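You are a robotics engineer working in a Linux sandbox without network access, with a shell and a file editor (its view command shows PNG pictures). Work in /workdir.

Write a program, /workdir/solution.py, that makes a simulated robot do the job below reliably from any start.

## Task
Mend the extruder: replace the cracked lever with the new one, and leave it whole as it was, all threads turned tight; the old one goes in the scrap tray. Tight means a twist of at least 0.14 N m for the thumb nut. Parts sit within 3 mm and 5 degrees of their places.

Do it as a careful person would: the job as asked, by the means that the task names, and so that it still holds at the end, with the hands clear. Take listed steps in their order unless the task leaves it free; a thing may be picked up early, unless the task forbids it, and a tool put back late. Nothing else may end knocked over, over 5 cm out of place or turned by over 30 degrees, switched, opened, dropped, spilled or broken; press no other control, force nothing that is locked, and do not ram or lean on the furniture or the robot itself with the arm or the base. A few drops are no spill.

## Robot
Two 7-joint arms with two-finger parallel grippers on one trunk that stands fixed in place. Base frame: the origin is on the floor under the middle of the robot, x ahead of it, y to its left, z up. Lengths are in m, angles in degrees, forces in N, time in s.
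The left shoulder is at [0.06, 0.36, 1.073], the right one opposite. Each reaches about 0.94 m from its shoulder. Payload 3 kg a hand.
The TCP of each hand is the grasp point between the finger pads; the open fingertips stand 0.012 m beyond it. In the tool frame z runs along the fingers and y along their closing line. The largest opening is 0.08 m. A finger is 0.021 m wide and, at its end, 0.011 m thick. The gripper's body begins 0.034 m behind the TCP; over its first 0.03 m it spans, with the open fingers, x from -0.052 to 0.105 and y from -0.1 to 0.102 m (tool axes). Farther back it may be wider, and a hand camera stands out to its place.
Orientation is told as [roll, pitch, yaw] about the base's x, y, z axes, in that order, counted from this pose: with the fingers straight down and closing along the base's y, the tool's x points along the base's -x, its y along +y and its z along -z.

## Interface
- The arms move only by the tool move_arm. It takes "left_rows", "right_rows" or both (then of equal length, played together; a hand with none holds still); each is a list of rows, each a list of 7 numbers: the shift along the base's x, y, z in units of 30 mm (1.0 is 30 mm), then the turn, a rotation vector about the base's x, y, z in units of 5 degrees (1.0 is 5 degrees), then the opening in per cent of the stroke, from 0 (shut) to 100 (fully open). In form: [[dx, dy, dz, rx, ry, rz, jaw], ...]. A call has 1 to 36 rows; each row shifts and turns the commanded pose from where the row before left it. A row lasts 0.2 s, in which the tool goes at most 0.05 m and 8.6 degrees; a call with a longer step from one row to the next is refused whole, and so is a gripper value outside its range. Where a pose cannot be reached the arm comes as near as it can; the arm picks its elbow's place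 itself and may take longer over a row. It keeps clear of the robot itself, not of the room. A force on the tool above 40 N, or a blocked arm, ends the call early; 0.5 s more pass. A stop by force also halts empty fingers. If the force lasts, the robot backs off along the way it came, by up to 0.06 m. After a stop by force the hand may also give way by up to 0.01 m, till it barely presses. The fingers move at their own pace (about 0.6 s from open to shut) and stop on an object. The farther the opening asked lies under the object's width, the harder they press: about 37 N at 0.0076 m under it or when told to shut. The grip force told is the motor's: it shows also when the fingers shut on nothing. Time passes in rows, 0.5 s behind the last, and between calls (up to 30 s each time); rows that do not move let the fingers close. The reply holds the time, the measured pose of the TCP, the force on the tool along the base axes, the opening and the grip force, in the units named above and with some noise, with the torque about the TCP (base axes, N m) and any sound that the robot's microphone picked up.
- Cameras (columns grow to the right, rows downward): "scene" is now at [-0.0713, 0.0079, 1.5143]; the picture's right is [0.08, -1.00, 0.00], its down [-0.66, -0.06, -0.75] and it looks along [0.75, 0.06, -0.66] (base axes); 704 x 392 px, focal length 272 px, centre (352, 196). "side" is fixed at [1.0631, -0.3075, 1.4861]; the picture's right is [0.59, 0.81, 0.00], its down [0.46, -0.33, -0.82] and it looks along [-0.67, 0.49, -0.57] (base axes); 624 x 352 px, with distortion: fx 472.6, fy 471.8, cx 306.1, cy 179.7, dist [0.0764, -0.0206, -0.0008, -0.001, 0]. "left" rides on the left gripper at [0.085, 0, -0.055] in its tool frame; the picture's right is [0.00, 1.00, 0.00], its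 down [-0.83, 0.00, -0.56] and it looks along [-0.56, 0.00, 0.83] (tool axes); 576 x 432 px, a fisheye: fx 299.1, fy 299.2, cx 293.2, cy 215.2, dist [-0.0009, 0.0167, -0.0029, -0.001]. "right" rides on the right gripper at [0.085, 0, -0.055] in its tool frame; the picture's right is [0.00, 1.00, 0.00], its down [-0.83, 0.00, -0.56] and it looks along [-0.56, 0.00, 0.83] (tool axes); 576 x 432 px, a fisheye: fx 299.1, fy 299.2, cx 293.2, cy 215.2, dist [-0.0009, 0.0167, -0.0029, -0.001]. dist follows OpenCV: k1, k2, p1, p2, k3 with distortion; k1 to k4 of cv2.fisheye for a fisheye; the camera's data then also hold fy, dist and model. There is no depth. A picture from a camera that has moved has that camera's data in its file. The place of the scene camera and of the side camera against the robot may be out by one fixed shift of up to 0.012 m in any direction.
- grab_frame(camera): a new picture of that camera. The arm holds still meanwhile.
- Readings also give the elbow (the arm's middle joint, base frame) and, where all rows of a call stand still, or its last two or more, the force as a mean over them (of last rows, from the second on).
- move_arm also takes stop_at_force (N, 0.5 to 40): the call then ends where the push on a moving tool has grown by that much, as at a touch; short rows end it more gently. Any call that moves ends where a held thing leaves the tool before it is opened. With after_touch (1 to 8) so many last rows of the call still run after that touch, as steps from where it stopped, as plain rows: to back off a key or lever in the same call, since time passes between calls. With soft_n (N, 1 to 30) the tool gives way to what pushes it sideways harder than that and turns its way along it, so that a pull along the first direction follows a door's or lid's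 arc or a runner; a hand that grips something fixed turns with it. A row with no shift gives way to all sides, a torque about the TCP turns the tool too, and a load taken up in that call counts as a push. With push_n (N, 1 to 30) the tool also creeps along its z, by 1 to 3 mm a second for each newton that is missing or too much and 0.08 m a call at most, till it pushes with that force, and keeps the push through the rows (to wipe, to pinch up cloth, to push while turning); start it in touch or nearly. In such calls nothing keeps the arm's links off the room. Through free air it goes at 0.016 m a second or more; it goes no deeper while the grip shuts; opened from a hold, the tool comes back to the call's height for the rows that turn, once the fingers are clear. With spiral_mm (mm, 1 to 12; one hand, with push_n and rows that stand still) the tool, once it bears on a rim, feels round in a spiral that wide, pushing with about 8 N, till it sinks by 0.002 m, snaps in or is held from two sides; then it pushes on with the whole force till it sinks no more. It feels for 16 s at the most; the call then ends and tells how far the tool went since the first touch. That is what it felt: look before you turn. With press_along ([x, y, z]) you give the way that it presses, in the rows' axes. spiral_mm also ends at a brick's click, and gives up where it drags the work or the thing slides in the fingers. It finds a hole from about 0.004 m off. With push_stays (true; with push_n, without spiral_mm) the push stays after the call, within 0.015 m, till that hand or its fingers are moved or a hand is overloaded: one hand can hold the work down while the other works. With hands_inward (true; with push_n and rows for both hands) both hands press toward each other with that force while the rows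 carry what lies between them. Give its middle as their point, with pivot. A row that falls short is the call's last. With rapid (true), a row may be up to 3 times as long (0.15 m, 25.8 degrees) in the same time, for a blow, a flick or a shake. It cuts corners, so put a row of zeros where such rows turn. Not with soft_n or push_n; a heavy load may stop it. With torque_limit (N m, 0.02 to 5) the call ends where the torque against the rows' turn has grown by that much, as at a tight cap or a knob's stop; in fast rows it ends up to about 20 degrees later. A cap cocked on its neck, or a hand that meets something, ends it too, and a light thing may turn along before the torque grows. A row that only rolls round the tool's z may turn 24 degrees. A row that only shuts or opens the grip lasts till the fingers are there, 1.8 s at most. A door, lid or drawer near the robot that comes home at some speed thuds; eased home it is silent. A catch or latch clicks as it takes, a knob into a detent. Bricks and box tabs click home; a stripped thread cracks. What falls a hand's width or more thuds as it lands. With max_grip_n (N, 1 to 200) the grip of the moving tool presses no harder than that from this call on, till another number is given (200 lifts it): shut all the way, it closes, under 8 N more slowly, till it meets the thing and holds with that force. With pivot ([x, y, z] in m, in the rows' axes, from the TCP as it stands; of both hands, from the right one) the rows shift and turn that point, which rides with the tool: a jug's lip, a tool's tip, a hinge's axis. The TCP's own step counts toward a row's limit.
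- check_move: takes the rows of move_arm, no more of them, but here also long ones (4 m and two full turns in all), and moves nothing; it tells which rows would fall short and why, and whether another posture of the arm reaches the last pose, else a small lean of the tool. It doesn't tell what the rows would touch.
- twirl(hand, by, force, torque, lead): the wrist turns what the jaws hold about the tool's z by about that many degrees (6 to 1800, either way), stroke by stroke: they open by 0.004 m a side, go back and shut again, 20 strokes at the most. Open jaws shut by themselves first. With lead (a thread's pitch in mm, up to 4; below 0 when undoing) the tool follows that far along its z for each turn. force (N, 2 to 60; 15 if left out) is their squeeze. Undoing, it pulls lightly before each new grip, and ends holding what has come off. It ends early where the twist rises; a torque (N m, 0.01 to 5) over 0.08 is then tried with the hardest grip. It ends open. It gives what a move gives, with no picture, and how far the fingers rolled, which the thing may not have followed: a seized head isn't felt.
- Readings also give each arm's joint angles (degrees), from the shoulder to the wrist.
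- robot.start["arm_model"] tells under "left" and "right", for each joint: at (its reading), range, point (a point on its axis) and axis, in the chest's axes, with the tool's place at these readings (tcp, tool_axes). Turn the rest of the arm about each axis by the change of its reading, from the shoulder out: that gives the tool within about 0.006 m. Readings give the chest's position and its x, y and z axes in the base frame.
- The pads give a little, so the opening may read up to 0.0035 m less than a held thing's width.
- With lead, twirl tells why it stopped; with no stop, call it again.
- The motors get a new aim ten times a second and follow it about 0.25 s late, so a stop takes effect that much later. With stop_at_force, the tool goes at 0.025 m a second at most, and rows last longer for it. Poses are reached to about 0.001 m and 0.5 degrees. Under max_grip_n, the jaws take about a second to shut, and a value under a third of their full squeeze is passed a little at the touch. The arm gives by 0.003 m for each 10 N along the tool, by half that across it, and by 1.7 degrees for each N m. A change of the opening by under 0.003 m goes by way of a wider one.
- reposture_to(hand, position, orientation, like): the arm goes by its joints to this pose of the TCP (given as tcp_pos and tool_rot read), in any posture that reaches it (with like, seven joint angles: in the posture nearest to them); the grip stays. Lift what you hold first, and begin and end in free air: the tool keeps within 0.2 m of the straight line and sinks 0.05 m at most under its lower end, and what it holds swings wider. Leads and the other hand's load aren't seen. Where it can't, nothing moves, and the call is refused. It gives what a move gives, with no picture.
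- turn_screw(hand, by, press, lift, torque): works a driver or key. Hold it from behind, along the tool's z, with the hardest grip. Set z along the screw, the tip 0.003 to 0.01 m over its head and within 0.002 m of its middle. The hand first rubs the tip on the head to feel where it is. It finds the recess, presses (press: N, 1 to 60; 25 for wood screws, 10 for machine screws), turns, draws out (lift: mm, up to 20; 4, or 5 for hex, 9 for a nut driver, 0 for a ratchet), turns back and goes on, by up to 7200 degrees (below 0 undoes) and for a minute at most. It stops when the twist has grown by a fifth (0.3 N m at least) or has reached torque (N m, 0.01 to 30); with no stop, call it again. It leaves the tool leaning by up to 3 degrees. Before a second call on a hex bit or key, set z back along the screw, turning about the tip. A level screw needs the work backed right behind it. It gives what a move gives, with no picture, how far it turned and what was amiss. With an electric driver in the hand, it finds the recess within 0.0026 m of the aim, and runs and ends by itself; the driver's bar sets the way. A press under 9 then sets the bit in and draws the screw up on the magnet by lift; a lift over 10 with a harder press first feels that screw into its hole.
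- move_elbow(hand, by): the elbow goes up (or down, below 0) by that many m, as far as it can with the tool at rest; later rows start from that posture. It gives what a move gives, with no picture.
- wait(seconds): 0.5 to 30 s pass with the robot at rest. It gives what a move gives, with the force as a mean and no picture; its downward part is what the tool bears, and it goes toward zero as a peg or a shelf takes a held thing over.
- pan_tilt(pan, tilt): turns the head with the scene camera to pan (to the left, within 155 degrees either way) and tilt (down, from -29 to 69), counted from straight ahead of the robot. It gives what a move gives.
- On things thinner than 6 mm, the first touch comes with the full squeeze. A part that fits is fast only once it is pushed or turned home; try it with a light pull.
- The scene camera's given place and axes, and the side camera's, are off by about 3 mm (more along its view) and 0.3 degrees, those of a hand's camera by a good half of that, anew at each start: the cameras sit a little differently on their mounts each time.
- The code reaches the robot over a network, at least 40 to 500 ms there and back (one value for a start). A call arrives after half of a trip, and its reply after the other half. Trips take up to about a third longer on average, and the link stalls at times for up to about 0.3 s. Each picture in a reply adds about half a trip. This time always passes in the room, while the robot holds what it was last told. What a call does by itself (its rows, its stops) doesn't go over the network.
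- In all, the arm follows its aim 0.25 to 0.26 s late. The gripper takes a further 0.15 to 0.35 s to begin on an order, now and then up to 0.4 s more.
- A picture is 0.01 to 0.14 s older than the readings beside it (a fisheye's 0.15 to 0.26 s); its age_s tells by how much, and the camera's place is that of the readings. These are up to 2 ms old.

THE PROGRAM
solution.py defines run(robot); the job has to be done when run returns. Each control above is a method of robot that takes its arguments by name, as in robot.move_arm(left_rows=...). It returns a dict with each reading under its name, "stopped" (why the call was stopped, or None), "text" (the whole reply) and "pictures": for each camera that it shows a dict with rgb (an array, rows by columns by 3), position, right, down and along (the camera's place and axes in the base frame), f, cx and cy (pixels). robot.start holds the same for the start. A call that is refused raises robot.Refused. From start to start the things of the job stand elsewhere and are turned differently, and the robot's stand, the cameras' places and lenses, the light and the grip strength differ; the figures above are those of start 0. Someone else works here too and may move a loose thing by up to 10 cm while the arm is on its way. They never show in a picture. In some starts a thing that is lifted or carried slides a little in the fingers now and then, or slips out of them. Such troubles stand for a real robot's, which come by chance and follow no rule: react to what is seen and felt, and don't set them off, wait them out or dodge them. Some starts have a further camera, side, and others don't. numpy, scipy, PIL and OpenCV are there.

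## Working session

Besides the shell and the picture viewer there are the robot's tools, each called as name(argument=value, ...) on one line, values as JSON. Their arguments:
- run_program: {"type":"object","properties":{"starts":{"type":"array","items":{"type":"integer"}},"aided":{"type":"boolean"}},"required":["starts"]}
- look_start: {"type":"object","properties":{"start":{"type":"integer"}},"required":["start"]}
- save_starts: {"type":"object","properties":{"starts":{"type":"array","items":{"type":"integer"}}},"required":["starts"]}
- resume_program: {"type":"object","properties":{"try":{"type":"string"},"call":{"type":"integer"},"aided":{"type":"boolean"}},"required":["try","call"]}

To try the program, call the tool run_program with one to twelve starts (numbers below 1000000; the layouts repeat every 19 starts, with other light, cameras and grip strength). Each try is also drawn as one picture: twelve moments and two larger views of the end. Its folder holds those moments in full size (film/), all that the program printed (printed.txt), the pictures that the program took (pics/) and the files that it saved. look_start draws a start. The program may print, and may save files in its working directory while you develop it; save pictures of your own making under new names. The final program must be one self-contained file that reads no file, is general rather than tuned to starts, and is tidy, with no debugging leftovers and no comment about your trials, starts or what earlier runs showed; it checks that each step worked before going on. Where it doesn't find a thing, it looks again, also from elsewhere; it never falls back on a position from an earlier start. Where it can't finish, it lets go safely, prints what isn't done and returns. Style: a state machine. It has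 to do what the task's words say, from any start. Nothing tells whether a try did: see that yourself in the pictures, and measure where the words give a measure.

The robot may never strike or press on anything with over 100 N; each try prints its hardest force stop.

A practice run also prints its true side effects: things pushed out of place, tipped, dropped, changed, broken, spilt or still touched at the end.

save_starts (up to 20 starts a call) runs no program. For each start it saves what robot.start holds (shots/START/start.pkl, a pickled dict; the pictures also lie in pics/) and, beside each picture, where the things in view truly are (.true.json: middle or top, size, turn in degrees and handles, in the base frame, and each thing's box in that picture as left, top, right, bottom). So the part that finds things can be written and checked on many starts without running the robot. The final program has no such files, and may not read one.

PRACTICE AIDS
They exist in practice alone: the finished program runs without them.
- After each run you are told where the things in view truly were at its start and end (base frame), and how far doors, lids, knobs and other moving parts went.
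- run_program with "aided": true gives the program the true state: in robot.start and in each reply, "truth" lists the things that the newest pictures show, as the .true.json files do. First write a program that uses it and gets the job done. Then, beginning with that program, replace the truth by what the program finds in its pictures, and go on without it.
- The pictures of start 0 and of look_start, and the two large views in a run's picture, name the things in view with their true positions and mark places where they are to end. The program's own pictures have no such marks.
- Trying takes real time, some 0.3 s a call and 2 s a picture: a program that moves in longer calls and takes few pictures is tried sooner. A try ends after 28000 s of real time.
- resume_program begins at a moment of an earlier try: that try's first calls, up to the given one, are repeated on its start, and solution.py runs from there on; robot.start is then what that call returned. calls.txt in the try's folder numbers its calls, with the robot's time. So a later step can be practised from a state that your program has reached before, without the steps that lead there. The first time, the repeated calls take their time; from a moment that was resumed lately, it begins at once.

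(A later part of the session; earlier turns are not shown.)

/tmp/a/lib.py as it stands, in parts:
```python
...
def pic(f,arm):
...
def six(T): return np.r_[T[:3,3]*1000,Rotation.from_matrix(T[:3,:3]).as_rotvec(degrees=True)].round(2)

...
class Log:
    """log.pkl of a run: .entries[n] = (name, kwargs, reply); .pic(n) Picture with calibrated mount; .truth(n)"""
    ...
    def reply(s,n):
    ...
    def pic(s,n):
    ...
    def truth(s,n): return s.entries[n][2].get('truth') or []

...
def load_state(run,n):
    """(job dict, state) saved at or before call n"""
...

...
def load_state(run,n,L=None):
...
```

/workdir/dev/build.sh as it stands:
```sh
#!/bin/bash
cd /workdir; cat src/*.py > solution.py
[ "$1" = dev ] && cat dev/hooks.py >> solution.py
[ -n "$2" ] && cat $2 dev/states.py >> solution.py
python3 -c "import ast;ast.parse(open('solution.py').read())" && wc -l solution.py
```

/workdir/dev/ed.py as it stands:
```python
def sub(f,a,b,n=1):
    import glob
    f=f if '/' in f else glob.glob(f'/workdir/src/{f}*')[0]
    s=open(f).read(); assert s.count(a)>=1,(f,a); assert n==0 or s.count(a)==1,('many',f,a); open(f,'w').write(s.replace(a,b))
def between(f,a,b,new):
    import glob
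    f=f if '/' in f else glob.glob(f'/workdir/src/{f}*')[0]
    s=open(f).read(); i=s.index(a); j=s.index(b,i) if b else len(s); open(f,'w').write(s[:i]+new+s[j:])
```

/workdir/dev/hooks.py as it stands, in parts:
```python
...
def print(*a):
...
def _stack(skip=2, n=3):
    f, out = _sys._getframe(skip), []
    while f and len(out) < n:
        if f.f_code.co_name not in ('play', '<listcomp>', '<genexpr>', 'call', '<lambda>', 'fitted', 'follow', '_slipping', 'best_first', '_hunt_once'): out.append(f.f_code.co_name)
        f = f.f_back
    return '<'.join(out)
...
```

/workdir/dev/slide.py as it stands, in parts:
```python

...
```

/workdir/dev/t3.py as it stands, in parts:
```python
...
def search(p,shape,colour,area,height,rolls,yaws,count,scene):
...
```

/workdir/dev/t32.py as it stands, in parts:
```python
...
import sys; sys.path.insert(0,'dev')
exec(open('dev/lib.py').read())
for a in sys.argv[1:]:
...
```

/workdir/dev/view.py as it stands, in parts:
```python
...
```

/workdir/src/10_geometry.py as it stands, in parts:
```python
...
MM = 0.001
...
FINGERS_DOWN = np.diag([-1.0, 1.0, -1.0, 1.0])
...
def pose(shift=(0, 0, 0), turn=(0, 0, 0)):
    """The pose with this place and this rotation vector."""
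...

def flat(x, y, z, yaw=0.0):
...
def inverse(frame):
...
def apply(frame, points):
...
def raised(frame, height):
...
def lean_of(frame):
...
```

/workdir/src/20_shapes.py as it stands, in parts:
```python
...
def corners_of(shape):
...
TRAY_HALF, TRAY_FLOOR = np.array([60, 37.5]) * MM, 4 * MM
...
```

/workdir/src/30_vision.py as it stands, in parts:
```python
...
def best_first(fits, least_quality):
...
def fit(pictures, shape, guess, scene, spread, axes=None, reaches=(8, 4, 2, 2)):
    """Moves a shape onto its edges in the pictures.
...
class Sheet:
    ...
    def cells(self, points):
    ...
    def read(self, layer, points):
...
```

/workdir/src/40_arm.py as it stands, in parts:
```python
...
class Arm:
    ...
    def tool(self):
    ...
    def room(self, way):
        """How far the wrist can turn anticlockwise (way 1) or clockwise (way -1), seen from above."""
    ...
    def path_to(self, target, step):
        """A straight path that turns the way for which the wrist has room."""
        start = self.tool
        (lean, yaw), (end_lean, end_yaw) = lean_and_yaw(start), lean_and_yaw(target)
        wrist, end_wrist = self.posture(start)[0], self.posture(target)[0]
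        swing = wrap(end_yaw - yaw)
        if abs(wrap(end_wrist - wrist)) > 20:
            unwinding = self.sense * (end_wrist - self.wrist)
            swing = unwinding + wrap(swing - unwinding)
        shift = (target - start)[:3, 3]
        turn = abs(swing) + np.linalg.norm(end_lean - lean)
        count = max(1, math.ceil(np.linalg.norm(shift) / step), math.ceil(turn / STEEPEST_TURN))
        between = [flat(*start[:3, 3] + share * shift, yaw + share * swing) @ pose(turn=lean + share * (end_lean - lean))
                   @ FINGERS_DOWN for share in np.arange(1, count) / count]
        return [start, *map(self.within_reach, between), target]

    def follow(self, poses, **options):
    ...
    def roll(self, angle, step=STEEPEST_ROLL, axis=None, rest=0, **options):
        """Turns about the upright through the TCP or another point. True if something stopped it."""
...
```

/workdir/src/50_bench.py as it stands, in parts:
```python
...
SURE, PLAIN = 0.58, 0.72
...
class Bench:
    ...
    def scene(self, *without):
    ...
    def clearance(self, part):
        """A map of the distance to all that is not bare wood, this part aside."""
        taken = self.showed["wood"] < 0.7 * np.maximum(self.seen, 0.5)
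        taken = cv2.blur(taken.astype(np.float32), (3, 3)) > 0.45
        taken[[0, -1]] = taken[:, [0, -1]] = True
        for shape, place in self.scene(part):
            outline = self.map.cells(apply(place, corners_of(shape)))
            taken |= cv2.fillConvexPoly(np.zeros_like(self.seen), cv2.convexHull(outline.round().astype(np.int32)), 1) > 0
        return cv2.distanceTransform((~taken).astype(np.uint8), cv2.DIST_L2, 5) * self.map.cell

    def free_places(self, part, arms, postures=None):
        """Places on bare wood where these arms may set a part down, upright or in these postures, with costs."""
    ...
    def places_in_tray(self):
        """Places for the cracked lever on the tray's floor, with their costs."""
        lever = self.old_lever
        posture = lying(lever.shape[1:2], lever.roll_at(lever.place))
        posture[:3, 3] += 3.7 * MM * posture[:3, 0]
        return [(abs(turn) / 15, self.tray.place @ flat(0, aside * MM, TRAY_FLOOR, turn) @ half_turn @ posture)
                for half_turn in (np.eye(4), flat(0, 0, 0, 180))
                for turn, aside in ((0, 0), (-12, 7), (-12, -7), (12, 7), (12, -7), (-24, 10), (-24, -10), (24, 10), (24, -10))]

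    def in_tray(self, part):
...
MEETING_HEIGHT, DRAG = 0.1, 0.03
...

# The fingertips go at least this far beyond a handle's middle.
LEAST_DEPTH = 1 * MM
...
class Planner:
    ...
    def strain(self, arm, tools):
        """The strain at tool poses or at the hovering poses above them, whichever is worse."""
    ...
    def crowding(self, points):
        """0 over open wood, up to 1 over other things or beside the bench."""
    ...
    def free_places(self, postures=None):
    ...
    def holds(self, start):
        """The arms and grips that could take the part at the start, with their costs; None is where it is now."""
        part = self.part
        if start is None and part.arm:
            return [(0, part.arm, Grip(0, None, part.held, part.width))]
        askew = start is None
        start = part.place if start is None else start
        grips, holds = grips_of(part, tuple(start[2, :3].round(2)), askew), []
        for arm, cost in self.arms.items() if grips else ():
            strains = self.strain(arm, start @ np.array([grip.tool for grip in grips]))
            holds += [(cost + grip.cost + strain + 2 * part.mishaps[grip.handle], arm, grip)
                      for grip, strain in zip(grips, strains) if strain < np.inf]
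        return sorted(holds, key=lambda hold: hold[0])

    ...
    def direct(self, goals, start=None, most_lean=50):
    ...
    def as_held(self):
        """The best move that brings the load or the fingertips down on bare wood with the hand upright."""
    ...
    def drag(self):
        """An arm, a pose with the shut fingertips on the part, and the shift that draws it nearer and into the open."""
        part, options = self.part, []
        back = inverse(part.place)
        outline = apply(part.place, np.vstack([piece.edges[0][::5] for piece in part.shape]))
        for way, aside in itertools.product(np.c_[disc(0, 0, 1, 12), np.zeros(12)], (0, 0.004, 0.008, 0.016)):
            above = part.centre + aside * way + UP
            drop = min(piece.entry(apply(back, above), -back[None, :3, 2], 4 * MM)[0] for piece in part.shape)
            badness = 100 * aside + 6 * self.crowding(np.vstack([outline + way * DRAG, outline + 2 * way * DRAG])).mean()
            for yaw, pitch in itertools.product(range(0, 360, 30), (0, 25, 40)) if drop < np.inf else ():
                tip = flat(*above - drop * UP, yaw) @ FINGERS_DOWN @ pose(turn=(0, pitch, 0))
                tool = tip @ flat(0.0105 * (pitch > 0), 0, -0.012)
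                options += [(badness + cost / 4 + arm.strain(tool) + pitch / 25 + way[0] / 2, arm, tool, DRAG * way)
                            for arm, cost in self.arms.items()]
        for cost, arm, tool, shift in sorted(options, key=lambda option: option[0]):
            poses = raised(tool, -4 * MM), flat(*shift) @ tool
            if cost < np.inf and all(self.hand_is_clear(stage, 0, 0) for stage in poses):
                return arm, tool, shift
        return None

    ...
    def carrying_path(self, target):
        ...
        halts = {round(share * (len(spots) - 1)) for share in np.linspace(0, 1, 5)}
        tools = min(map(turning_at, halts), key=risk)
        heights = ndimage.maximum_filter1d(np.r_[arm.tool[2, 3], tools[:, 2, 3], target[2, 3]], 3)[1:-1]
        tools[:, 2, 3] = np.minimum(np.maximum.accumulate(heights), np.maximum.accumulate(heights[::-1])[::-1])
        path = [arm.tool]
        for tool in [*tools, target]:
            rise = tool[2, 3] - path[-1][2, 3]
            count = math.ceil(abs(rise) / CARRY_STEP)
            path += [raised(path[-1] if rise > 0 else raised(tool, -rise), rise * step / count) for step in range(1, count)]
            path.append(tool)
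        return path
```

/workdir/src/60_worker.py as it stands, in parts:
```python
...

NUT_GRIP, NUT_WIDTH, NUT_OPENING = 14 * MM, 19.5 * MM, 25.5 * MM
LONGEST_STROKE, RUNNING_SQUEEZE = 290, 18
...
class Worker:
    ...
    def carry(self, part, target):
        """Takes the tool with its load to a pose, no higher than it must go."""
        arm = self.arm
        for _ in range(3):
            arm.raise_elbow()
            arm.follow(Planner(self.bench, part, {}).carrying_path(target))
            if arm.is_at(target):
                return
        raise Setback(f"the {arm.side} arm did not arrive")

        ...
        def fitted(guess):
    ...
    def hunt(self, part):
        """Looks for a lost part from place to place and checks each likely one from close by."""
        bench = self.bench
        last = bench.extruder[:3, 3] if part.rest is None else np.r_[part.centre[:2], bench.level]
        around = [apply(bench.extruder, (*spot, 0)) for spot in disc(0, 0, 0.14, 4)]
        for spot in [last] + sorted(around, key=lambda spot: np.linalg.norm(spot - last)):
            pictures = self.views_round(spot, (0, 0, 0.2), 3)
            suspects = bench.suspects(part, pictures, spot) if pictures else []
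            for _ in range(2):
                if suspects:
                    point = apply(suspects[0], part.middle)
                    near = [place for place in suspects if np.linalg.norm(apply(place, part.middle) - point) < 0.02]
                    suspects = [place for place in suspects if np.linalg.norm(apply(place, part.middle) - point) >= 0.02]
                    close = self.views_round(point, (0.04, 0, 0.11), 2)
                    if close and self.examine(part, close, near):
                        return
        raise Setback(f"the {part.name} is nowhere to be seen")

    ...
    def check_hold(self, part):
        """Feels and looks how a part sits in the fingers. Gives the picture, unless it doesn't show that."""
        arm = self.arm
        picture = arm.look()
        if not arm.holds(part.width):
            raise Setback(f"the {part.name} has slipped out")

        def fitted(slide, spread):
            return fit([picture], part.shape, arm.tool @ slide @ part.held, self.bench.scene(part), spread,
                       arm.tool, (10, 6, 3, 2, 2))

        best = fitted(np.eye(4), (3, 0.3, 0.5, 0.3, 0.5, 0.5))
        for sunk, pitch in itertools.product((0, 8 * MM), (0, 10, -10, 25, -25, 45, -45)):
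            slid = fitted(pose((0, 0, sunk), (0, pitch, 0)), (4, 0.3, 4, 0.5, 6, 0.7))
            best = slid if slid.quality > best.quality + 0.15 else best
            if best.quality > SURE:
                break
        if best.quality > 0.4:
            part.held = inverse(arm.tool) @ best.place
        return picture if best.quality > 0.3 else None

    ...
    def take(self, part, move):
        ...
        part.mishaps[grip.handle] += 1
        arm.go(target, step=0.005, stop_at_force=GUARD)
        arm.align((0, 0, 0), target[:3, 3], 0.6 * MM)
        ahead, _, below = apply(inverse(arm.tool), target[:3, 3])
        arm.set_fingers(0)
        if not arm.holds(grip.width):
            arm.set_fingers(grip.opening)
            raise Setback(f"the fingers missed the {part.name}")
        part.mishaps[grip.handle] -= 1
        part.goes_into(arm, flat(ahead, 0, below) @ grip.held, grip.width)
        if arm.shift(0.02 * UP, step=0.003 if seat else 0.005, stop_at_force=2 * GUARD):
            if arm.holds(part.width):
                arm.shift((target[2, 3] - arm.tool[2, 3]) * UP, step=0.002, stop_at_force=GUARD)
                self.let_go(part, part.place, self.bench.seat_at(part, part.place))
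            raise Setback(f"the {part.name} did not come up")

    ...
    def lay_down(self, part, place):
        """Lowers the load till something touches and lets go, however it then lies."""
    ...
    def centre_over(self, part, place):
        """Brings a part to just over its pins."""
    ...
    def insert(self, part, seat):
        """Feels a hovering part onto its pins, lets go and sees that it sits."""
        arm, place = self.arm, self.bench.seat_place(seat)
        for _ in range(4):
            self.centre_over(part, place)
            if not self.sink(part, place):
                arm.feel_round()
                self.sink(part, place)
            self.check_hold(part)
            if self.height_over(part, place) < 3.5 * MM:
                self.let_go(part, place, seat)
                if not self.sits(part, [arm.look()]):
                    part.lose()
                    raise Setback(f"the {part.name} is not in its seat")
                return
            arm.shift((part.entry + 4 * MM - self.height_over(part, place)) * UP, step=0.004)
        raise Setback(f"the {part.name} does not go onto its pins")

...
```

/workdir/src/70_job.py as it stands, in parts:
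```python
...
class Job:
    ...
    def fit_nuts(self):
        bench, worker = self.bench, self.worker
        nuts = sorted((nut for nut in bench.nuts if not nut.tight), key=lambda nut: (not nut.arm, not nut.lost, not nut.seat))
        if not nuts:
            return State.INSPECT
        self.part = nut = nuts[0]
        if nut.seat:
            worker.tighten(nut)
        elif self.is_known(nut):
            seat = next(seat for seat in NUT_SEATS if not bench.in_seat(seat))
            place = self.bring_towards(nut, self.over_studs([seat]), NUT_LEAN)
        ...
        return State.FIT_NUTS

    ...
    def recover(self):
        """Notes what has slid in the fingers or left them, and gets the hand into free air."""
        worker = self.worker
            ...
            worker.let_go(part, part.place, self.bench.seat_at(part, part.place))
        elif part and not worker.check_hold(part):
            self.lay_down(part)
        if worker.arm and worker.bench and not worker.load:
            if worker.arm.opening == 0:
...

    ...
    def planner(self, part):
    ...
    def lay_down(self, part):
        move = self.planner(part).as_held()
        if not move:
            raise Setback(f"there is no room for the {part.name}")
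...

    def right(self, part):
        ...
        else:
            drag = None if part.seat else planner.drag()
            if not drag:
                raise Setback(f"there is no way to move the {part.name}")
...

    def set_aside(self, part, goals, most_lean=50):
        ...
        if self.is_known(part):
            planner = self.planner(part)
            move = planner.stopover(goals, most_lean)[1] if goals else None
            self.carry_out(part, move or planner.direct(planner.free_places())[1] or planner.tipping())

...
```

```bash
cd /workdir; cat > dev/t33.py <<'E'
# all the slide guesses on a logged check_hold picture:  run:call
import sys; sys.path.insert(0,'dev')
exec(open('dev/lib.py').read())
import time
logs={}
for a in sys.argv[1:]:
    run,n=a.split(':'); n=int(n); d,s=load_state(run,n); b=d['bench']; w=d['worker']; L=logs.get(run) or Log(run); logs[run]=L
    n=min(k for k in L.frames if k>=n); part=w.load; arm=w.arm; arm.reply=L.reply(n); p=L.pic(n)
    T=[t for t in L.truth(n) if 'centre' in t and t['name'].endswith(part.name)]; T=min(T,key=lambda t:np.linalg.norm(np.array(t['centre'])-part.centre))
    print(a,n,part.name,'true',T['centre'],T['tilt'])
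    for pitch in (0,7,-7,14,-14,25,-25):
        t=time.time(); F=fit([p],part.shape,arm.tool@pose(turn=(0,pitch,0))@part.held,b.scene(part),(4,.3,4,.5,6,.7),arm.tool,(10,6,3,2,2))
        F2=fit([p],part.shape,F.place,b.scene(part),(4,.3,4,.5,6,.7),arm.tool,(3,2,2))
        print('   ',pitch,'q %.2f e %.2f lean %.1f'%(F.quality,F.evidence,lean_of(F.place)),apply(F.place,part.middle),'| again q %.2f lean %.1f'%(F2.quality,lean_of(F2.place)),'%.1fs'%(time.time()-t))
E
grep -n "SLIDE" runs/031_start{46,68}/printed.txt; python3 dev/t33.py 031_start50:237 031_start46:227 031_start68:305 031_start68:328 031_start46:350; sed -n 95,215p src/30_vision.py
```

```text
runs/031_start46/printed.txt:1:SLIDE #123 cover 20 deg 4.1 mm
runs/031_start46/printed.txt:2:SLIDE #145 cracked lever 20 deg 5.0 mm
runs/031_start46/printed.txt:3:SLIDE #188 cover 18 deg 3.6 mm
runs/031_start46/printed.txt:4:SLIDE #216 thumb nut 17 deg 3.9 mm
runs/031_start46/printed.txt:8:SLIDE #338 thumb nut -16 deg 4.7 mm
runs/031_start68/printed.txt:1:SLIDE #132 cover 22 deg 4.9 mm
runs/031_start68/printed.txt:3:SLIDE #165 cracked lever 21 deg 6.4 mm
runs/031_start68/printed.txt:4:SLIDE #187 new lever 11 deg 3.0 mm
runs/031_start68/printed.txt:6:SLIDE #217 cover 16 deg 3.6 mm
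runs/031_start68/printed.txt:7:SLIDE #293 thumb nut -11 deg 2.2 mm
runs/031_start68/printed.txt:8:SLIDE #316 thumb nut -21 deg 5.8 mm
031_start50:237 238 thumb nut true [0.57, 0.012, 0.994] 13
    0 q 0.67 e 0.41 lean 6.1 [0.57  0.009 0.996] | again q 0.77 lean 7.8 0.2s
    7 q 0.60 e 0.24 lean 2.4 [0.57  0.008 0.996] | again q 0.75 lean 6.5 0.2s
    -7 q 0.71 e 0.48 lean 8.1 [0.57  0.01  0.995] | again q 0.80 lean 8.9 0.2s
    14 q 0.21 e -0.69 lean 18.3 [0.57  0.008 0.999] | again q 0.20 lean 20.9 0.2s
    -14 q 0.73 e 0.55 lean 9.9 [0.571 0.011 0.994] | again q 0.82 lean 9.7 0.2s
    25 q 0.21 e -0.69 lean 22.9 [0.569 0.007 1.   ] | again q 0.20 lean 21.6 0.2s
    -25 q 0.53 e 0.07 lean 20.1 [0.571 0.013 0.995] | again q 0.77 lean 14.6 0.2s
031_start46:227 229 thumb nut true [0.678, 0.113, 0.996] 17
    0 q 0.69 e 0.45 lean 8.5 [0.677 0.116 0.999] | again q 0.82 lean 13.3 0.2s
    7 q 0.46 e -0.10 lean 1.0 [0.676 0.117 0.999] | again q 0.67 lean 7.6 0.2s
    -7 q 0.80 e 0.71 lean 12.4 [0.677 0.114 0.998] | again q 0.83 lean 15.2 0.2s
    14 q 0.40 e -0.23 lean 10.6 [0.676 0.117 0.999] | again q 0.43 lean 8.5 0.2s
    -14 q 0.83 e 0.78 lean 15.1 [0.678 0.113 0.997] | again q 0.85 lean 16.2 0.2s
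    25 q 0.31 e -0.46 lean 23.5 [0.676 0.118 0.999] | again q 0.33 lean 21.9 0.2s
    -25 q 0.78 e 0.66 lean 22.5 [0.678 0.113 0.997] | again q 0.82 lean 20.1 0.2s
031_start68:305 307 thumb nut true [0.562, 0.005, 0.996] 11
    0 q 0.67 e 0.40 lean 10.1 [0.562 0.005 0.996] | again q 0.67 lean 11.4 0.2s
    7 q 0.67 e 0.41 lean 11.1 [0.562 0.005 0.996] | again q 0.67 lean 11.5 0.1s
    -7 q 0.44 e -0.14 lean 1.2 [0.562 0.004 0.995] | again q 0.67 lean 10.2 0.2s
    14 q 0.69 e 0.46 lean 12.0 [0.562 0.005 0.996] | again q 0.67 lean 11.6 0.2s
    -14 q 0.31 e -0.46 lean 12.9 [0.562 0.003 0.996] | again q 0.33 lean 11.9 0.2s
    25 q 0.33 e -0.40 lean 19.5 [0.562 0.005 0.997] | again q 0.67 lean 12.5 0.2s
    -25 q 0.29 e -0.51 lean 25.0 [0.561 0.001 0.997] | again q 0.29 lean 25.3 0.2s
031_start68:328 328 thumb nut true [0.563, 0.004, 0.999] 15
    0 q 0.44 e -0.15 lean 2.2 [0.564 0.005 0.999] | again q 0.44 lean 3.6 0.2s
    7 q 0.44 e -0.15 lean 4.3 [0.564 0.007 1.   ] | again q 0.44 lean 4.1 0.2s
    -7 q 0.36 e -0.34 lean 4.0 [0.564 0.005 0.998] | again q 0.40 lean 1.4 0.1s
    14 q 0.32 e -0.42 lean 10.6 [0.564 0.006 1.001] | again q 0.61 lean 14.8 0.2s
    -14 q 0.23 e -0.64 lean 11.1 [0.563 0.004 0.997] | again q 0.31 lean 10.6 0.3s
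    25 q 0.35 e -0.36 lean 23.4 [0.564 0.009 1.   ] | again q 0.39 lean 23.3 0.4s
    -25 q 0.21 e -0.67 lean 24.2 [ 0.562 -0.002  0.997] | again q 0.20 lean 23.5 0.4s
EDGE_BIAS = 0.15
Edges = collections.namedtuple("Edges", "points planes worth wanted")

# Quality is the share of a shape's edges that lie where they should; evidence is those less the missing ones.
Fit = collections.namedtuple("Fit", "place quality evidence")
NO_FIT = Fit(None, 0.0, 0.0)


def visible_edges(picture, shape, place, scene):
    """The points on a shape's edges that the picture should show.

    Yields the piece, whether they lie within its outline, the points, their rays
    and the ways across the edge, off the piece's face (both in the camera's axes).
    """
    view = inverse(picture.camera) @ place
    eye = inverse(view)[:3, 3]
    groups = []
    for piece in shape:
        if piece.colour:
            points, first, second = piece.edges
            facing = [((eye - points) * face).sum(1) > 0 for face in (first, second)]
            on_end = facing[0] & (first[:, 2] != 0)
            end_shines = piece.colour == "grey" and on_end.any() and abs(place[2, 2]) > 0.5
            edges = points, np.cross(first, second), np.where(on_end[:, None], second, first + second)
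            groups.append((piece, False, *np.array(edges)[:, on_end if end_shines else facing[0] != facing[1]]))
            if piece.is_rib:
                groups.append((piece, True, *np.array(edges)[:, on_end & facing[1] & (first[:, 2] > 0)]))
            if len(piece.holes) and on_end.any():
                points, inward = piece.rims(points[on_end][0, 2])
                groups.append((piece, True, points, np.cross(UP, inward), inward))
    for piece, is_inner, points, along, outward in filter(lambda group: len(group[2]), groups):
        rays = unit(points - eye)
        across = unit(np.cross(along, rays))
        across *= np.sign((across * outward).sum(1, keepdims=True))
        rays, across = rays @ view[:3, :3].T, across @ view[:3, :3].T
        probes = rays + np.array([-2.5, -0.7, 0.7, 3.5])[:, None, None] * PIXEL * across
        pieces, hits = picture.first_hits(probes.reshape(-1, 3), scene)
        hits = hits.reshape(4, -1)
        alike = np.array([bool(other) and other.colour == piece.colour for other in pieces])[hits]
        own = np.array([other is piece for other in pieces])[hits]
        if is_inner:
            keep = own.all(0)
        elif piece.colour == "grey":
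            keep = own[:2].all(0)
        else:
            keep = own[1] & alike[0] & ~alike[2:].any(0)
        if keep.any():
            keep &= picture.sample(picture.valid, probes).min(0) > 0.99
        if keep.any():
            yield piece, is_inner, points[keep], rays[keep], across[keep]


def measure_edges(picture, shape, place, scene, reach):
    """Looks for each visible edge within `reach` pixels of where it should be.

    Gives the points that were found, for each the normal of the plane of sight
    in which it was seen and its worth, and the worth of all that were looked
    for. Small features are worth nearly as much as long outlines.
    """
    found, planes, worth, wanted = [np.zeros((0, 3))], [np.zeros((0, 3))], [], 0.0
    steps = np.arange(-2 * reach - 6, 2 * reach + 7) / 2
    middle = slice(6, -6)
    for piece, is_inner, points, rays, across in visible_edges(picture, shape, place, scene):
        line = rays[:, None] + steps[:, None] * PIXEL * across[:, None]
        colour = picture.sample(picture.rgb, line)
        slope = np.linalg.norm(np.roll(colour, 1, 1) - np.roll(colour, -1, 1), axis=2)
        share = picture.sample(picture.share[piece.colour], line)
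        light = colour.sum(2) + 30

        def inside(values):
            return (values[:, 1:-11] + values[:, 2:-10] + values[:, 3:-9]) / 3

        def outside(values):
            return (values[:, 9:-3] + values[:, 10:-2] + values[:, 11:-1]) / 3

        likely = inside(share) - outside(share)
        if is_inner or piece.colour == "grey":
            darker = ramp(1 - outside(light) / inside(light), 0.05, 0.3)
            likely = np.maximum(likely, darker * (1 if is_inner else inside(share)))
        peak = (slope[:, middle] >= slope[:, 5:-7]) & (slope[:, middle] > slope[:, 7:-5])
        score = peak * likely * np.sqrt(slope[:, middle]) / (1 + (steps[middle] / (reach + 1)) ** 2)
        best, row = score.argmax(1), np.arange(len(points))
        faintest = np.clip(0.025 * light[row, best + 6], 3, 8)
        good = (likely[row, best] > 0.4) & (slope[row, best + 6] > faintest) & peak[row, best]
        before, top, after = (slope[row, best + 6 + k] for k in (-1, 0, 1))
        shift = steps[best + 6] + 0.25 * (after - before) / np.maximum(2 * top - before - after, 1e-6)
        found.append(points[good])
        planes.append(unit(across - (shift * PIXEL)[:, None] * rays)[good])
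        worth += [1 / (len(points) + 15)] * good.sum()
        wanted += len(points) / (len(points) + 15)
    return Edges(np.vstack(found), np.vstack(planes), np.array(worth), wanted)


def misses(view, edges):
    """By how many pixels the points, seen under this view, miss their edges."""
    return (unit(apply(view, edges.points)) * edges.planes).sum(1) / PIXEL


def judge(place, seen, errors):
    """How well the edges that were looked for bear a place out."""
    found = (np.concatenate([edges.worth for edges in seen]) / (1 + (errors / 1.3) ** 4)).sum()
    wanted = max(sum(edges.wanted for edges in seen), 0.8)
    return Fit(place, found / wanted, 2 * found - wanted)


def best_first(fits, least_quality):
    return sorted((entry for entry in fits if entry.quality > least_quality), key=lambda entry: -entry.evidence)


def settle_values(residuals, values, softness):
    """Robust least squares; the values are scaled so that each has a prior of 0 +- 1."""
    for _ in range(5):
        base = residuals(values)
        slopes = np.array([(residuals(values + 1e-4 * step) - base) / 1e-4 for step in np.eye(len(values))])
        weighted = slopes * (EDGE_WEIGHT / (1 + (base / softness) ** 2))
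        values = values - np.linalg.solve(weighted @ slopes.T + np.eye(len(values)), weighted @ base + values)
    return values


def fit(pictures, shape, guess, scene, spread, axes=None, reaches=(8, 4, 2, 2)):
    """Moves a shape onto its edges in the pictures.Traceback (most recent call last):
  File "/workdir/dev/t33.py", line 9, in <module>
    T=[t for t in L.truth(n) if 'centre' in t and t['name'].endswith(part.name)]; T=min(T,key=lambda t:np.linalg.norm(np.array(t['centre'])-part.centre))
                                                                     ^^^^^^^^^
AttributeError: 'NoneType' object has no attribute 'name'
```

```bash
cd /workdir; python3 - <<'E'
import glob,re,collections
import numpy as np
D=collections.defaultdict(list)
for f in sorted(glob.glob('runs/02[037]*/trace.txt')+glob.glob('runs/019*/trace.txt')):
    L=open(f).read().split('\n'); i=0
    while i<len(L):
        if L[i].startswith('   fit check_hold'):
            grp=[]; who=L[i].split()[1].split('<')[1]
            while L[i].startswith('   fit check_hold'):
                m=re.search(r'(\w+) q (\S+) .*moved \[(.*?)\]',L[i]); grp.append((float(m.group(2)),m.group(1),np.array(m.group(3).split(),float))); i+=1
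            if len(grp)>1: D[grp[0][1],who].append((grp[0][0],grp[1][0]-grp[0][0],abs(grp[1][2][4]),abs(grp[1][2][2])))
            continue
        i+=1
for k,v in sorted(D.items()):
    v=np.array(v); print(k,len(v),'q0',np.percentile(v[:,0],[0,3,10,50]).round(2),'gain',np.percentile(v[:,1],[50,90,97,100]).round(2),'pitch',np.percentile(v[:,2],[50,90,97,100]).round(1),'z',np.percentile(v[:,3],[50,90,97,100]).round(1))
# tries of start_thread
C=collections.Counter()
for f in sorted(glob.glob('runs/02[0-8]*/trace.txt')+glob.glob('runs/019*/trace.txt')):
    n=0
    for l in open(f):
        if 'roll<stroke<start_thread' in l: n+=1
        if 'set_fingers<start_thread' in l: C[n]+=1; n=0
print(C)
print(collections.Counter(re.sub(r'row \d+|left|right','',l.strip())[:120] for f in glob.glob('runs/02[0-8]*/trace.txt')+glob.glob('runs/019*/trace.txt') for l in open(f) if l.startswith('Setback') and 'inj' not in l).most_common(30))
E
```

```text
('green', 'hover') 49 q0 [0.68 0.68 0.7  0.8 ] gain [0.   0.02 0.04 0.12] pitch [0.2 0.6 0.8 1.5] z [0.2 0.6 2.1 3. ]
('green', 'insert') 23 q0 [0.58 0.59 0.64 0.76] gain [0.   0.05 0.09 0.1 ] pitch [0.1 0.4 0.6 0.7] z [0.2 0.5 0.7 1. ]
('grey', 'hover') 99 q0 [0.63 0.67 0.73 0.79] gain [0.02 0.05 0.1  0.14] pitch [0.6 1.5 3.1 4.3] z [0.8 1.4 1.9 2.4]
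('orange', 'hover') 34 q0 [0.3  0.66 0.7  0.81] gain [0.   0.02 0.05 0.51] pitch [0.7 1.6 1.9 8.1] z [0.4 0.8 1.6 2.2]
('orange', 'insert') 27 q0 [0.61 0.65 0.69 0.79] gain [0.   0.02 0.03 0.05] pitch [0.6 1.7 1.8 2. ] z [0.2 0.6 0.7 1.2]
('yellow', 'hover') 27 q0 [0.58 0.69 0.76 0.81] gain [0.   0.01 0.03 0.07] pitch [0.4 0.9 1.4 2.1] z [0.2 0.5 0.6 0.6]
Counter({1: 74})
[('Setback (refit the cover): the fingers missed the cover', 36), ('Setback (tighten the thumb nuts): there is no way to move the thumb nut', 13), ('Setback (tighten the thumb nuts): the thumb nut does not take its thread', 11), ('Setback (tighten the thumb nuts): the thumb nut is not where it was', 8), ('Setback (tighten the thumb nuts): stopped in  ( hand): the force on the tool changed by as much as was asked; the comman', 7), ('Setback (inspect the work): the cover is not seen in its seat', 7), ('Setback (put the cracked lever in the scrap tray): the cracked lever is not where it was', 7), ('Setback (lift off the cover): stopped in  ( hand): the force on the tool changed by as much as was asked; the commanded ', 6), ('Setback (put the cracked lever in the scrap tray): there is no way to move the cracked lever', 6), ('Setback (fit the new lever): there is no way to move the new lever', 6), ('Setback (undo the thumb nuts): stopped in  ( hand): the held thing  the tool; the commanded pose is now the measured one', 5), ('Setback (inspect the work): the  camera does not show the extruder clearly', 5), ('Setback (withdraw): there is no way to move the thumb nut', 5), ('Setback (withdraw): the thumb nut does not come to rest there', 5), ('Setback (tighten the thumb nuts): the thumb nut does not come to rest there', 3), ('Setback (fit the new lever): the new lever is not where it was', 3), ('Setback (refit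 the cover): stopped in  ( hand): the held thing  the tool; the commanded pose is now the measured one', 3), ('Setback (tighten the thumb nuts): the  arm did not arrive', 3), ('Setback (tighten the thumb nuts): the fingers missed the thumb nut', 3), ('Setback (fit the new lever): the fingers missed the new lever', 2), ('Setback (refit the cover): there is no way to move the cover', 2), ('Setback (undo the thumb nuts): stopped in  ( hand): the force on the tool changed by as much as was asked; the commanded', 1), ('Setback (tighten the thumb nuts): stopped in  ( hand): the held thing  the tool; the commanded pose is now the measured ', 1), ('Setback (put the cracked lever in the scrap tray): stopped in  ( hand): the force on the tool passed its limit at 45 N (', 1), ('Setback (put the cracked lever in the scrap tray): the cracked lever does not come to rest there', 1), ('Setback (tighten the thumb nuts): stopped in  ( hand): the force on the tool passed its limit at 40 N (the readings are ', 1), ('Setback (fit the new lever): stopped in  ( hand): the force on the tool passed its limit at 42 N (the readings are from ', 1), ('Setback (fit the new lever): stopped in  ( hand): the force on the tool passed its limit at 50 N (the readings are from ', 1), ('Setback (fit the new lever): stopped in  ( hand): the force on the tool passed its limit at 51 N (the readings are from ', 1), ('Setback (fit the new lever): stopped in  ( hand): the force on the tool passed its limit at 55 N (the readings are from ', 1)]
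```

```bash
cd /workdir; python3 - <<'E'
exec(open('dev/ed.py').read())
between('60','        def fitted(slide, spread):','        if best.quality > 0.4:','''        def fitted(guess, spread):
            return fit([picture], part.shape, guess, self.bench.scene(part), spread, arm.tool, (10, 6, 3, 2, 2))

        best = fitted(part.place, AS_GRIPPED)
        if best.quality < PLAIN:
            guesses = [arm.tool @ pose((0, 0, sunk), (0, pitch, 0)) @ part.held
                       for sunk in (0, 6 * MM) for pitch in (0, 14, -14, 28, -28, 45, -45)]
            slid = best_first((fitted(fitted(guess, SLID).place, SLID) for guess in guesses), best.quality + 0.15)
            best = slid[0] if slid else best
''')
sub('60','''NUT_GRIP, NUT_WIDTH''','''# How far off a held part may be, in mm and degrees in the tool's axes.
AS_GRIPPED, SLID = (3, 0.3, 0.5, 0.3, 0.5, 0.5), (4, 0.3, 4, 0.5, 6, 0.7)

NUT_GRIP, NUT_WIDTH''')
sub('60','''        for _ in range(4):
            arm.roll(arm.room(1)''','''        for _ in range(2):
            arm.roll(arm.room(1)''')
sub('60','''        for _ in range(4):
            self.centre_over(part, place)''','''        for _ in range(3):
            self.centre_over(part, place)''')
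sub('70','''        elif part and not worker.check_hold(part):
            self.lay_down(part)
''','''        elif part:
            worker.check_hold(part)
            self.lay_down(part)
''')
sub('70','''"""Notes what has slid in the fingers or left them, and gets the hand into free air."""''','''"""Empties the hand, so that the step is taken up with a fresh grip, and gets it into free air."""''')
sub('70','''        move = self.planner(part).as_held()
''','''        planner = self.planner(part)
        move = planner.direct(planner.free_places())[1] or planner.as_held()
''')
# three failed grips -> drag
sub('50','''        askew = start is None
''','''        if start is None and not part.seat and sum(part.mishaps.values()) >= MOST_MISHAPS:
            return []
        askew = start is None
''')
sub('50','''# The fingertips go at least''','''# After so many grips have failed, a loose part is dragged before it is tried again.
MOST_MISHAPS = 3

# The fingertips go at least''')
sub('60','''        part.mishaps[grip.handle] -= 1
''','''        part.mishaps.clear()
''')
sub('70','''            drag = None if part.seat else planner.drag()
''','''            part.mishaps.clear()
            drag = None if part.seat else planner.drag()
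''')
E
grep -c "fingers missed the cover" runs/0*/trace.txt | grep -v ":0"; python3 - <<'E'
import glob,collections
C=collections.Counter()
for f in sorted(glob.glob('/workdir/runs/0[23]*/trace.txt')+glob.glob('/workdir/runs/019*/trace.txt')):
    n=0
    for l in open(f):
        if 'go<centre_over<insert' in l: n+=1
        if 'set_fingers<let_go<insert' in l: C[n]+=1; n=0
print(C)
E
cat > dev/t32.py <<'E'
# replays check_hold on a logged picture:  run:call
import sys; sys.path.insert(0,'dev')
exec(open('dev/lib.py').read())
import time
logs={}
for a in sys.argv[1:]:
    run,n=a.split(':'); n=int(n); L=logs.get(run) or Log(run); logs[run]=L; n=min(k for k in L.frames if k>=n)
    d,s=load_state(run,n); b=d['bench']; w=d['worker']; part=w.load
    w.arm.reply=L.reply(n); w.arm.look=lambda: L.pic(n); before=part.held; t=time.time()
    ok=bool(w.check_hold(part))
    T=[t for t in L.truth(n) if 'centre' in t and t['name'].endswith(part.name)]; T=T and min(T,key=lambda t:np.linalg.norm(np.array(t['centre'])-part.centre))
    print(a,part.name,ok,six(part.held@inverse(before)),part.centre,'lean %.1f'%lean_of(part.place),T and (T['centre'],T['tilt']),'%.1fs'%(time.time()-t))
E
python3 dev/t32.py $(grep -H -B1 "fit check_hold<hover" runs/031_*/trace.txt | grep -o "031_start[0-9]*/trace.txt-#[0-9]*" | sed 's/\/trace.txt-#/:/') 031_start50:237 031_start46:227 031_start68:305 031_start68:328 2>&1 | cut -c1-190
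```

```text
runs/019_start41/trace.txt:7
runs/019_start44/trace.txt:7
runs/019_start48/trace.txt:4
runs/019_start49/trace.txt:7
runs/022_start67/trace.txt:5
runs/022_start68/trace.txt:5
runs/028_start67/trace.txt:1
Counter()
031_start50:237 thumb nut True [-0.06 -0.27  0.04  0.01 -0.02 -0.03] [0.57  0.009 0.996] lean 5.9 ([0.57, 0.012, 0.994], 13) 0.2s
031_start46:227 thumb nut True [ 0.06  0.01 -0.01  0.   -0.07  0.  ] [0.677 0.116 0.999] lean 8.5 ([0.678, 0.113, 0.996], 17) 2.9s
031_start68:305 thumb nut True [-0.07  0.02  0.03 -0.01  0.06  0.  ] [0.562 0.004 0.996] lean 10.2 ([0.562, 0.005, 0.996], 11) 3.1s
031_start68:328 thumb nut True [-0.  0.  0.  0.  0.  0.] [0.563 0.003 0.998] lean 0.1 ([0.563, 0.004, 0.999], 15) 3.0s
```

```bash
cd /workdir; sed -i 's/load_state(run,n); b=/load_state(run,n-1); b=/' dev/t32.py; python3 dev/t32.py $(grep -H "look<check_hold<hover" runs/031_*/trace.txt | sed 's/runs\///; s/\/trace.txt:#/:/; s/ .*//') 2>&1 | cut -c1-190; grep -c "centre_over" runs/027_start70/trace.txt; grep "centre_over\|let_go" runs/027_start70/trace.txt | cut -c1-70 | head
```

```text
031_start46:68 thumb nut True [-0.95  0.25  0.1   0.    0.07  0.  ] [0.55  0.037 0.93 ] lean 0.1 ([0.549, 0.037, 0.93], 0) 0.2s
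031_start46:117 thumb nut True [-1.25  0.06  0.06  0.    0.03 -0.  ] [0.725 0.196 0.931] lean 0.1 ([0.725, 0.196, 0.93], 0) 0.2s
031_start46:136 cover True [ -2.36   0.01   3.15   0.04 -19.68   0.03] [0.791 0.239 0.932] lean 19.7 ([0.791, 0.24, 0.931], 20) 6.8s
031_start46:139 cover True [ 0.19 -0.12  0.38 -0.03 -0.22 -0.08] [0.805 0.261 0.933] lean 0.3 ([0.805, 0.261, 0.933], 1) 0.4s
031_start46:156 cracked lever True [ -0.27  -0.14   3.86  -0.09 -23.21   0.04] [ 0.716 -0.03   0.928] lean 23.0 ([0.716, -0.031, 0.928], 19) 6.1s
031_start46:159 cracked lever True [ 0.26  0.18 -0.19 -0.02 -0.07 -0.  ] [ 0.719 -0.028  0.945] lean 0.3 ([0.72, -0.027, 0.944], 3) 0.6s
031_start46:177 new lever True [ 0.48  0.06 -0.45 -0.01  0.58 -0.1 ] [0.662 0.062 0.987] lean 0.6 ([0.662, 0.062, 0.985], 0) 0.5s
031_start46:201 cover True [ -1.22   0.18   3.57   0.1  -19.65  -0.26] [0.662 0.081 0.998] lean 19.5 ([0.662, 0.081, 0.998], 19) 6.5s
031_start46:204 cover True [-0.06 -0.19  0.12  0.07  0.12 -0.11] [0.666 0.083 0.997] lean 0.3 ([0.666, 0.083, 0.997], 1) 0.4s
031_start46:229 thumb nut True [ -2.15   0.09   4.02   0.03 -16.2    0.04] [0.678 0.112 0.996] lean 16.2 ([0.678, 0.113, 0.996], 17) 3.3s
031_start46:232 thumb nut True [ 0.59  0.05  0.08 -0.   -0.04  0.  ] [0.676 0.117 0.999] lean 0.2 ([0.674, 0.115, 0.996], 9) 3.5s
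031_start46:277 thumb nut True [ 0.71  0.06  0.1  -0.01 -0.02 -0.01] [0.677 0.116 1.   ] lean 0.3 ([0.675, 0.114, 0.997], 8) 0.3s
031_start46:370 thumb nut True [-1.91 -0.34  6.9   0.14 15.7   0.01] [ 0.613 -0.108  0.923] lean 164.2 ([0.611, -0.108, 0.925], 164) 3.6s
031_start46:373 thumb nut True [ 0.09 -0.08  0.09  0.02  0.12  0.01] [ 0.613 -0.107  0.931] lean 179.9 ([0.61, -0.108, 0.933], 176) 0.3s
031_start46:391 thumb nut True [-0.35  0.1   0.15 -0.02  0.11  0.02] [0.549 0.038 0.936] lean 111.7 ([0.549, 0.038, 0.936], 112) 3.4s
031_start46:443 thumb nut True [ 0.47 -0.17  0.18  0.01  0.15  0.  ] [0.677 0.115 0.997] lean 0.2 ([0.677, 0.115, 0.997], 0) 0.2s
031_start46:504 thumb nut True [-0.04  0.    0.11 -0.01  0.04 -0.  ] [0.635 0.072 0.998] lean 0.0 ([0.635, 0.072, 0.998], 0) 0.2s
031_start50:72 thumb nut True [ 0.96 -0.25  0.24  0.01  0.16  0.  ] [ 0.646 -0.118  0.93 ] lean 0.2 ([0.645, -0.119, 0.93], 0) 0.2s
031_start50:123 thumb nut True [-0.24 -0.17  0.13  0.    0.08  0.01] [ 0.471 -0.101  0.931] lean 0.3 ([0.471, -0.101, 0.931], 0) 0.2s
031_start50:142 cover True [-0.47 -0.29  0.41  0.12  0.46  0.07] [ 0.711 -0.038  0.934] lean 0.3 ([0.71, -0.039, 0.934], 0) 0.2s
031_start50:161 cracked lever True [ 1.81 -0.34  3.02  0.15 15.42  0.03] [ 0.549 -0.198  0.933] lean 15.5 ([0.549, -0.198, 0.932], 16) 4.9s
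031_start50:164 cracked lever True [-0.02 -0.09  0.02  0.02  0.14  0.01] [ 0.549 -0.195  0.945] lean 0.3 ([0.548, -0.195, 0.945], 1) 0.3s
031_start50:186 new lever True [ 0.17 -0.36  2.47  0.01 -8.89  0.24] [ 0.556 -0.042  0.981] lean 8.2 ([0.556, -0.043, 0.979], 9) 6.0s
031_start50:189 new lever True [-0.22  0.29  0.17 -0.02 -0.04  0.08] [ 0.556 -0.046  0.982] lean 0.6 ([0.556, -0.047, 0.981], 2) 0.4s
031_start50:213 cover True [ -1.91  -0.37   5.54   0.22 -19.67   0.36] [ 0.566 -0.018  0.997] lean 20.3 ([0.565, -0.018, 0.997], 20) 6.1s
031_start50:216 cover True [-0.1   0.08 -0.25 -0.08  0.02 -0.01] [ 0.559 -0.023  0.998] lean 0.4 ([0.559, -0.023, 0.998], 0) 0.4s
031_start50:238 thumb nut True [ -2.46  -0.54   5.53   0.13 -10.51   0.03] [0.571 0.013 0.993] lean 10.4 ([0.57, 0.012, 0.994], 13) 3.1s
031_start50:241 thumb nut True [ 0.04 -0.18  0.06  0.02 -0.01 -0.02] [0.57  0.01  0.999] lean 0.1 ([0.568, 0.013, 0.996], 7) 3.0s
031_start50:284 thumb nut True [ 0.75 -0.28  0.01  0.01  0.   -0.01] [0.572 0.009 0.999] lean 0.2 ([0.57, 0.013, 0.997], 7) 3.1s
031_start50:377 thumb nut True [-0.34 -0.13  0.1  -0.01  0.1  -0.  ] [ 0.529 -0.031  0.999] lean 0.0 ([0.528, -0.032, 1.0], 0) 0.2s
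031_start63:72 thumb nut True [-0.25  0.4   0.04 -0.   -0.02 -0.01] [ 0.709 -0.101  0.931] lean 0.1 ([0.71, -0.102, 0.931], 0) 0.3s
031_start63:126 thumb nut True [-0.   -0.19  0.18  0.01  0.09  0.  ] [0.645 0.058 0.931] lean 0.1 ([0.646, 0.058, 0.931], 0) 0.2s
031_start63:173 cracked lever True [ 1.58 -0.39  4.08  0.2  13.4  -0.19] [ 0.598 -0.167  0.934] lean 13.2 ([0.599, -0.166, 0.932], 13) 5.5s
031_start63:176 cracked lever True [ 0.04  0.09  0.06 -0.02  0.16 -0.03] [ 0.601 -0.163  0.946] lean 0.5 ([0.601, -0.163, 0.945], 1) 5.4s
031_start63:194 new lever True [-0.13 -0.43  5.32  0.26  8.7  -0.06] [ 0.593 -0.079  0.977] lean 7.9 ([0.593, -0.079, 0.977], 8) 5.1s
031_start63:197 new lever True [ 0.07 -0.05  0.03  0.01 -0.1  -0.11] [ 0.59  -0.082  0.982] lean 0.5 ([0.591, -0.081, 0.981], 0) 0.3s
031_start68:71 thumb nut True [-0.14  0.15  0.16 -0.01  0.06  0.  ] [0.681 0.157 0.93 ] lean 0.3 ([0.681, 0.157, 0.93], 0) 0.3s
031_start68:125 thumb nut True [ 1.43  0.03  0.17 -0.01  0.07  0.  ] [0.728 0.11  0.931] lean 0.2 ([0.728, 0.108, 0.929], 0) 0.2s
031_start68:144 cover True [ -1.74  -0.     3.98  -0.14 -23.37   0.18] [0.748 0.199 0.931] lean 23.8 ([0.748, 0.199, 0.931], 24) 6.1s
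031_start68:177 cracked lever True [ -2.96   0.11   5.65  -0.1  -19.66   0.27] [ 0.515 -0.089  0.928] lean 19.8 ([0.516, -0.089, 0.927], 21) 5.9s
031_start68:180 cracked lever True [ 0.49  0.12 -0.03 -0.03 -0.11  0.06] [ 0.516 -0.081  0.946] lean 0.3 ([0.517, -0.081, 0.944], 2) 0.3s
031_start68:203 new lever True [ 2.31  0.04  0.04  0.05  0.06 -0.29] [ 0.594 -0.008  0.985] lean 0.2 ([0.594, -0.008, 0.985], 0) 0.3s
031_start68:230 cover True [ -1.42  -0.14   3.48  -0.12 -16.62   0.13] [0.592 0.01  0.996] lean 16.5 ([0.592, 0.01, 0.996], 16) 6.4s
031_start68:233 cover True [-0.11  0.16  0.17 -0.05  0.03  0.08] [0.595 0.012 0.998] lean 0.3 ([0.595, 0.012, 0.998], 0) 0.4s
031_start68:253 thumb nut True [-0.4   0.06  0.05 -0.01  0.04  0.  ] [0.606 0.046 0.997] lean 0.1 ([0.606, 0.046, 0.997], 0) 0.3s
031_start68:307 thumb nut True [-0.25  0.08  2.52 -0.06 11.63  0.04] [0.562 0.005 0.996] lean 11.7 ([0.562, 0.005, 0.996], 11) 3.4s
031_start68:310 thumb nut True [-0.3  -0.12  0.07  0.02  0.07 -0.01] [0.682 0.156 0.933] lean 0.1 ([0.681, 0.157, 0.933], 1) 0.2s
031_start68:325 thumb nut True [-0.04 -0.05  6.25  0.07 20.74 -0.04] [0.563 0.006 0.994] lean 20.7 ([0.564, 0.007, 0.995], 21) 3.2s
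031_start68:328 thumb nut True [-0.  0.  0.  0.  0.  0.] [0.563 0.003 0.998] lean 0.1 ([0.563, 0.004, 0.999], 15) 3.0s
11
#76 139.7 L shift<set_fingers<let_go n1 d[0. 0. 0.] r0 | [577.4 -13.4 
#77 141.0 L shift<let_go<put n4 d[ 0.  0. 28.] r0 | [576.1 -12.8 941.7
#127 226.8 L shift<set_fingers<let_go n1 d[0. 0. 0.] r0 | [576.8 -77.3
#128 228.2 L shift<let_go<put n4 d[ 0.  0. 28.] r0 | [577.3 -76.6 940.
#145 262.8 L shift<set_fingers<let_go n1 d[0. 0. 0.] r0 | [810.2 206.6
#146 264.1 L shift<let_go<put n4 d[ 0.  0. 28.] r0 | [810.  206.8 947.
#164 295.0 L shift<set_fingers<let_go n1 d[0. 0. 0.] r0 | [ 707.1 -139
#165 296.3 L shift<let_go<put n4 d[ 0.  0. 28.] r0 | [ 707.7 -139.1  9
#180 324.2 L go<centre_over<insert n3 d[  1.49   0.89 -10.06] r-0 | [6
#181 325.2 L shift<align<centre_over n2 d[-0.21 -0.75  0.  ] r0 | [675
```

```bash
cd /workdir; python3 - <<'E'
exec(open('dev/ed.py').read())
sub('40','''        between = [flat(*start[:3, 3] + share * shift, yaw + share * swing) @ pose(turn=lean + share * (end_lean - lean))
                   @ FINGERS_DOWN for share in np.arange(1, count) / count]
''','''        between = [flat(*start[:3, 3] + share * shift, yaw + share * swing)
                   @ pose(turn=lean + share * (end_lean - lean)) @ FINGERS_DOWN
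                   for share in np.arange(1, count) / count]
''')
sub('50','''            outline = self.map.cells(apply(place, corners_of(shape)))
            taken |= cv2.fillConvexPoly(np.zeros_like(self.seen), cv2.convexHull(outline.round().astype(np.int32)), 1) > 0
''','''            outline = cv2.convexHull(self.map.cells(apply(place, corners_of(shape))).round().astype(np.int32))
            taken |= cv2.fillConvexPoly(np.zeros_like(self.seen), outline, 1) > 0
''')
sub('50','''        return [(abs(turn) / 15, self.tray.place @ flat(0, aside * MM, TRAY_FLOOR, turn) @ half_turn @ posture)
                for half_turn in (np.eye(4), flat(0, 0, 0, 180))
                for turn, aside in ((0, 0), (-12, 7), (-12, -7), (12, 7), (12, -7), (-24, 10), (-24, -10), (24, 10), (24, -10))]
''','''        offsets = [(0, 0), *itertools.product((-12, 12), (7, -7)), *itertools.product((-24, 24), (10, -10))]
        return [(abs(turn) / 15, self.tray.place @ flat(0, aside * MM, TRAY_FLOOR, turn + half_turn) @ posture)
                for half_turn in (0, 180) for turn, aside in offsets]
''')
sub('50','''            badness = 100 * aside + 6 * self.crowding(np.vstack([outline + way * DRAG, outline + 2 * way * DRAG])).mean()
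''','''            crowding = self.crowding(np.vstack([outline + way * DRAG, outline + 2 * way * DRAG])).mean()
            worth = 100 * aside + 6 * crowding + way[0] / 2
''')
sub('50','''(badness + cost / 4 + arm.strain(tool) + pitch / 25 + way[0] / 2, arm''','''(way_cost + cost / 4 + arm.strain(tool) + pitch / 25, arm''')
sub('50','worth = 100 * aside','way_cost = 100 * aside')
sub('50','''            path += [raised(path[-1] if rise > 0 else raised(tool, -rise), rise * step / count) for step in range(1, count)]
            path.append(tool)
''','''            level = path[-1] if rise > 0 else raised(tool, -rise)
            path += [raised(level, rise * step / count) for step in range(1, count)] + [tool]
''')
sub('60','''                    near = [place for place in suspects if np.linalg.norm(apply(place, part.middle) - point) < 0.02]
                    suspects = [place for place in suspects if np.linalg.norm(apply(place, part.middle) - point) >= 0.02]
''','''                    is_near = [np.linalg.norm(apply(place, part.middle) - point) < 0.02 for place in suspects]
                    near = list(itertools.compress(suspects, is_near))
                    suspects = list(itertools.compress(suspects, np.logical_not(is_near)))
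''')
sub('70','''        nuts = sorted((nut for nut in bench.nuts if not nut.tight), key=lambda nut: (not nut.arm, not nut.lost, not nut.seat))
''','''        nuts = sorted((nut for nut in bench.nuts if not nut.tight),
                      key=lambda nut: (not nut.arm, not nut.lost, not nut.seat))
''')
E
awk 'length>120 {print FILENAME": "FNR": "length}' src/*.py; sed -i "s/and len(out) < n:/and len(out) < n:/; s/'_hunt_once')/'_hunt_once', '_askew', 'g')/" dev/hooks.py; dev/build.sh dev dev/slide.py
```

```text
2198 solution.py
```

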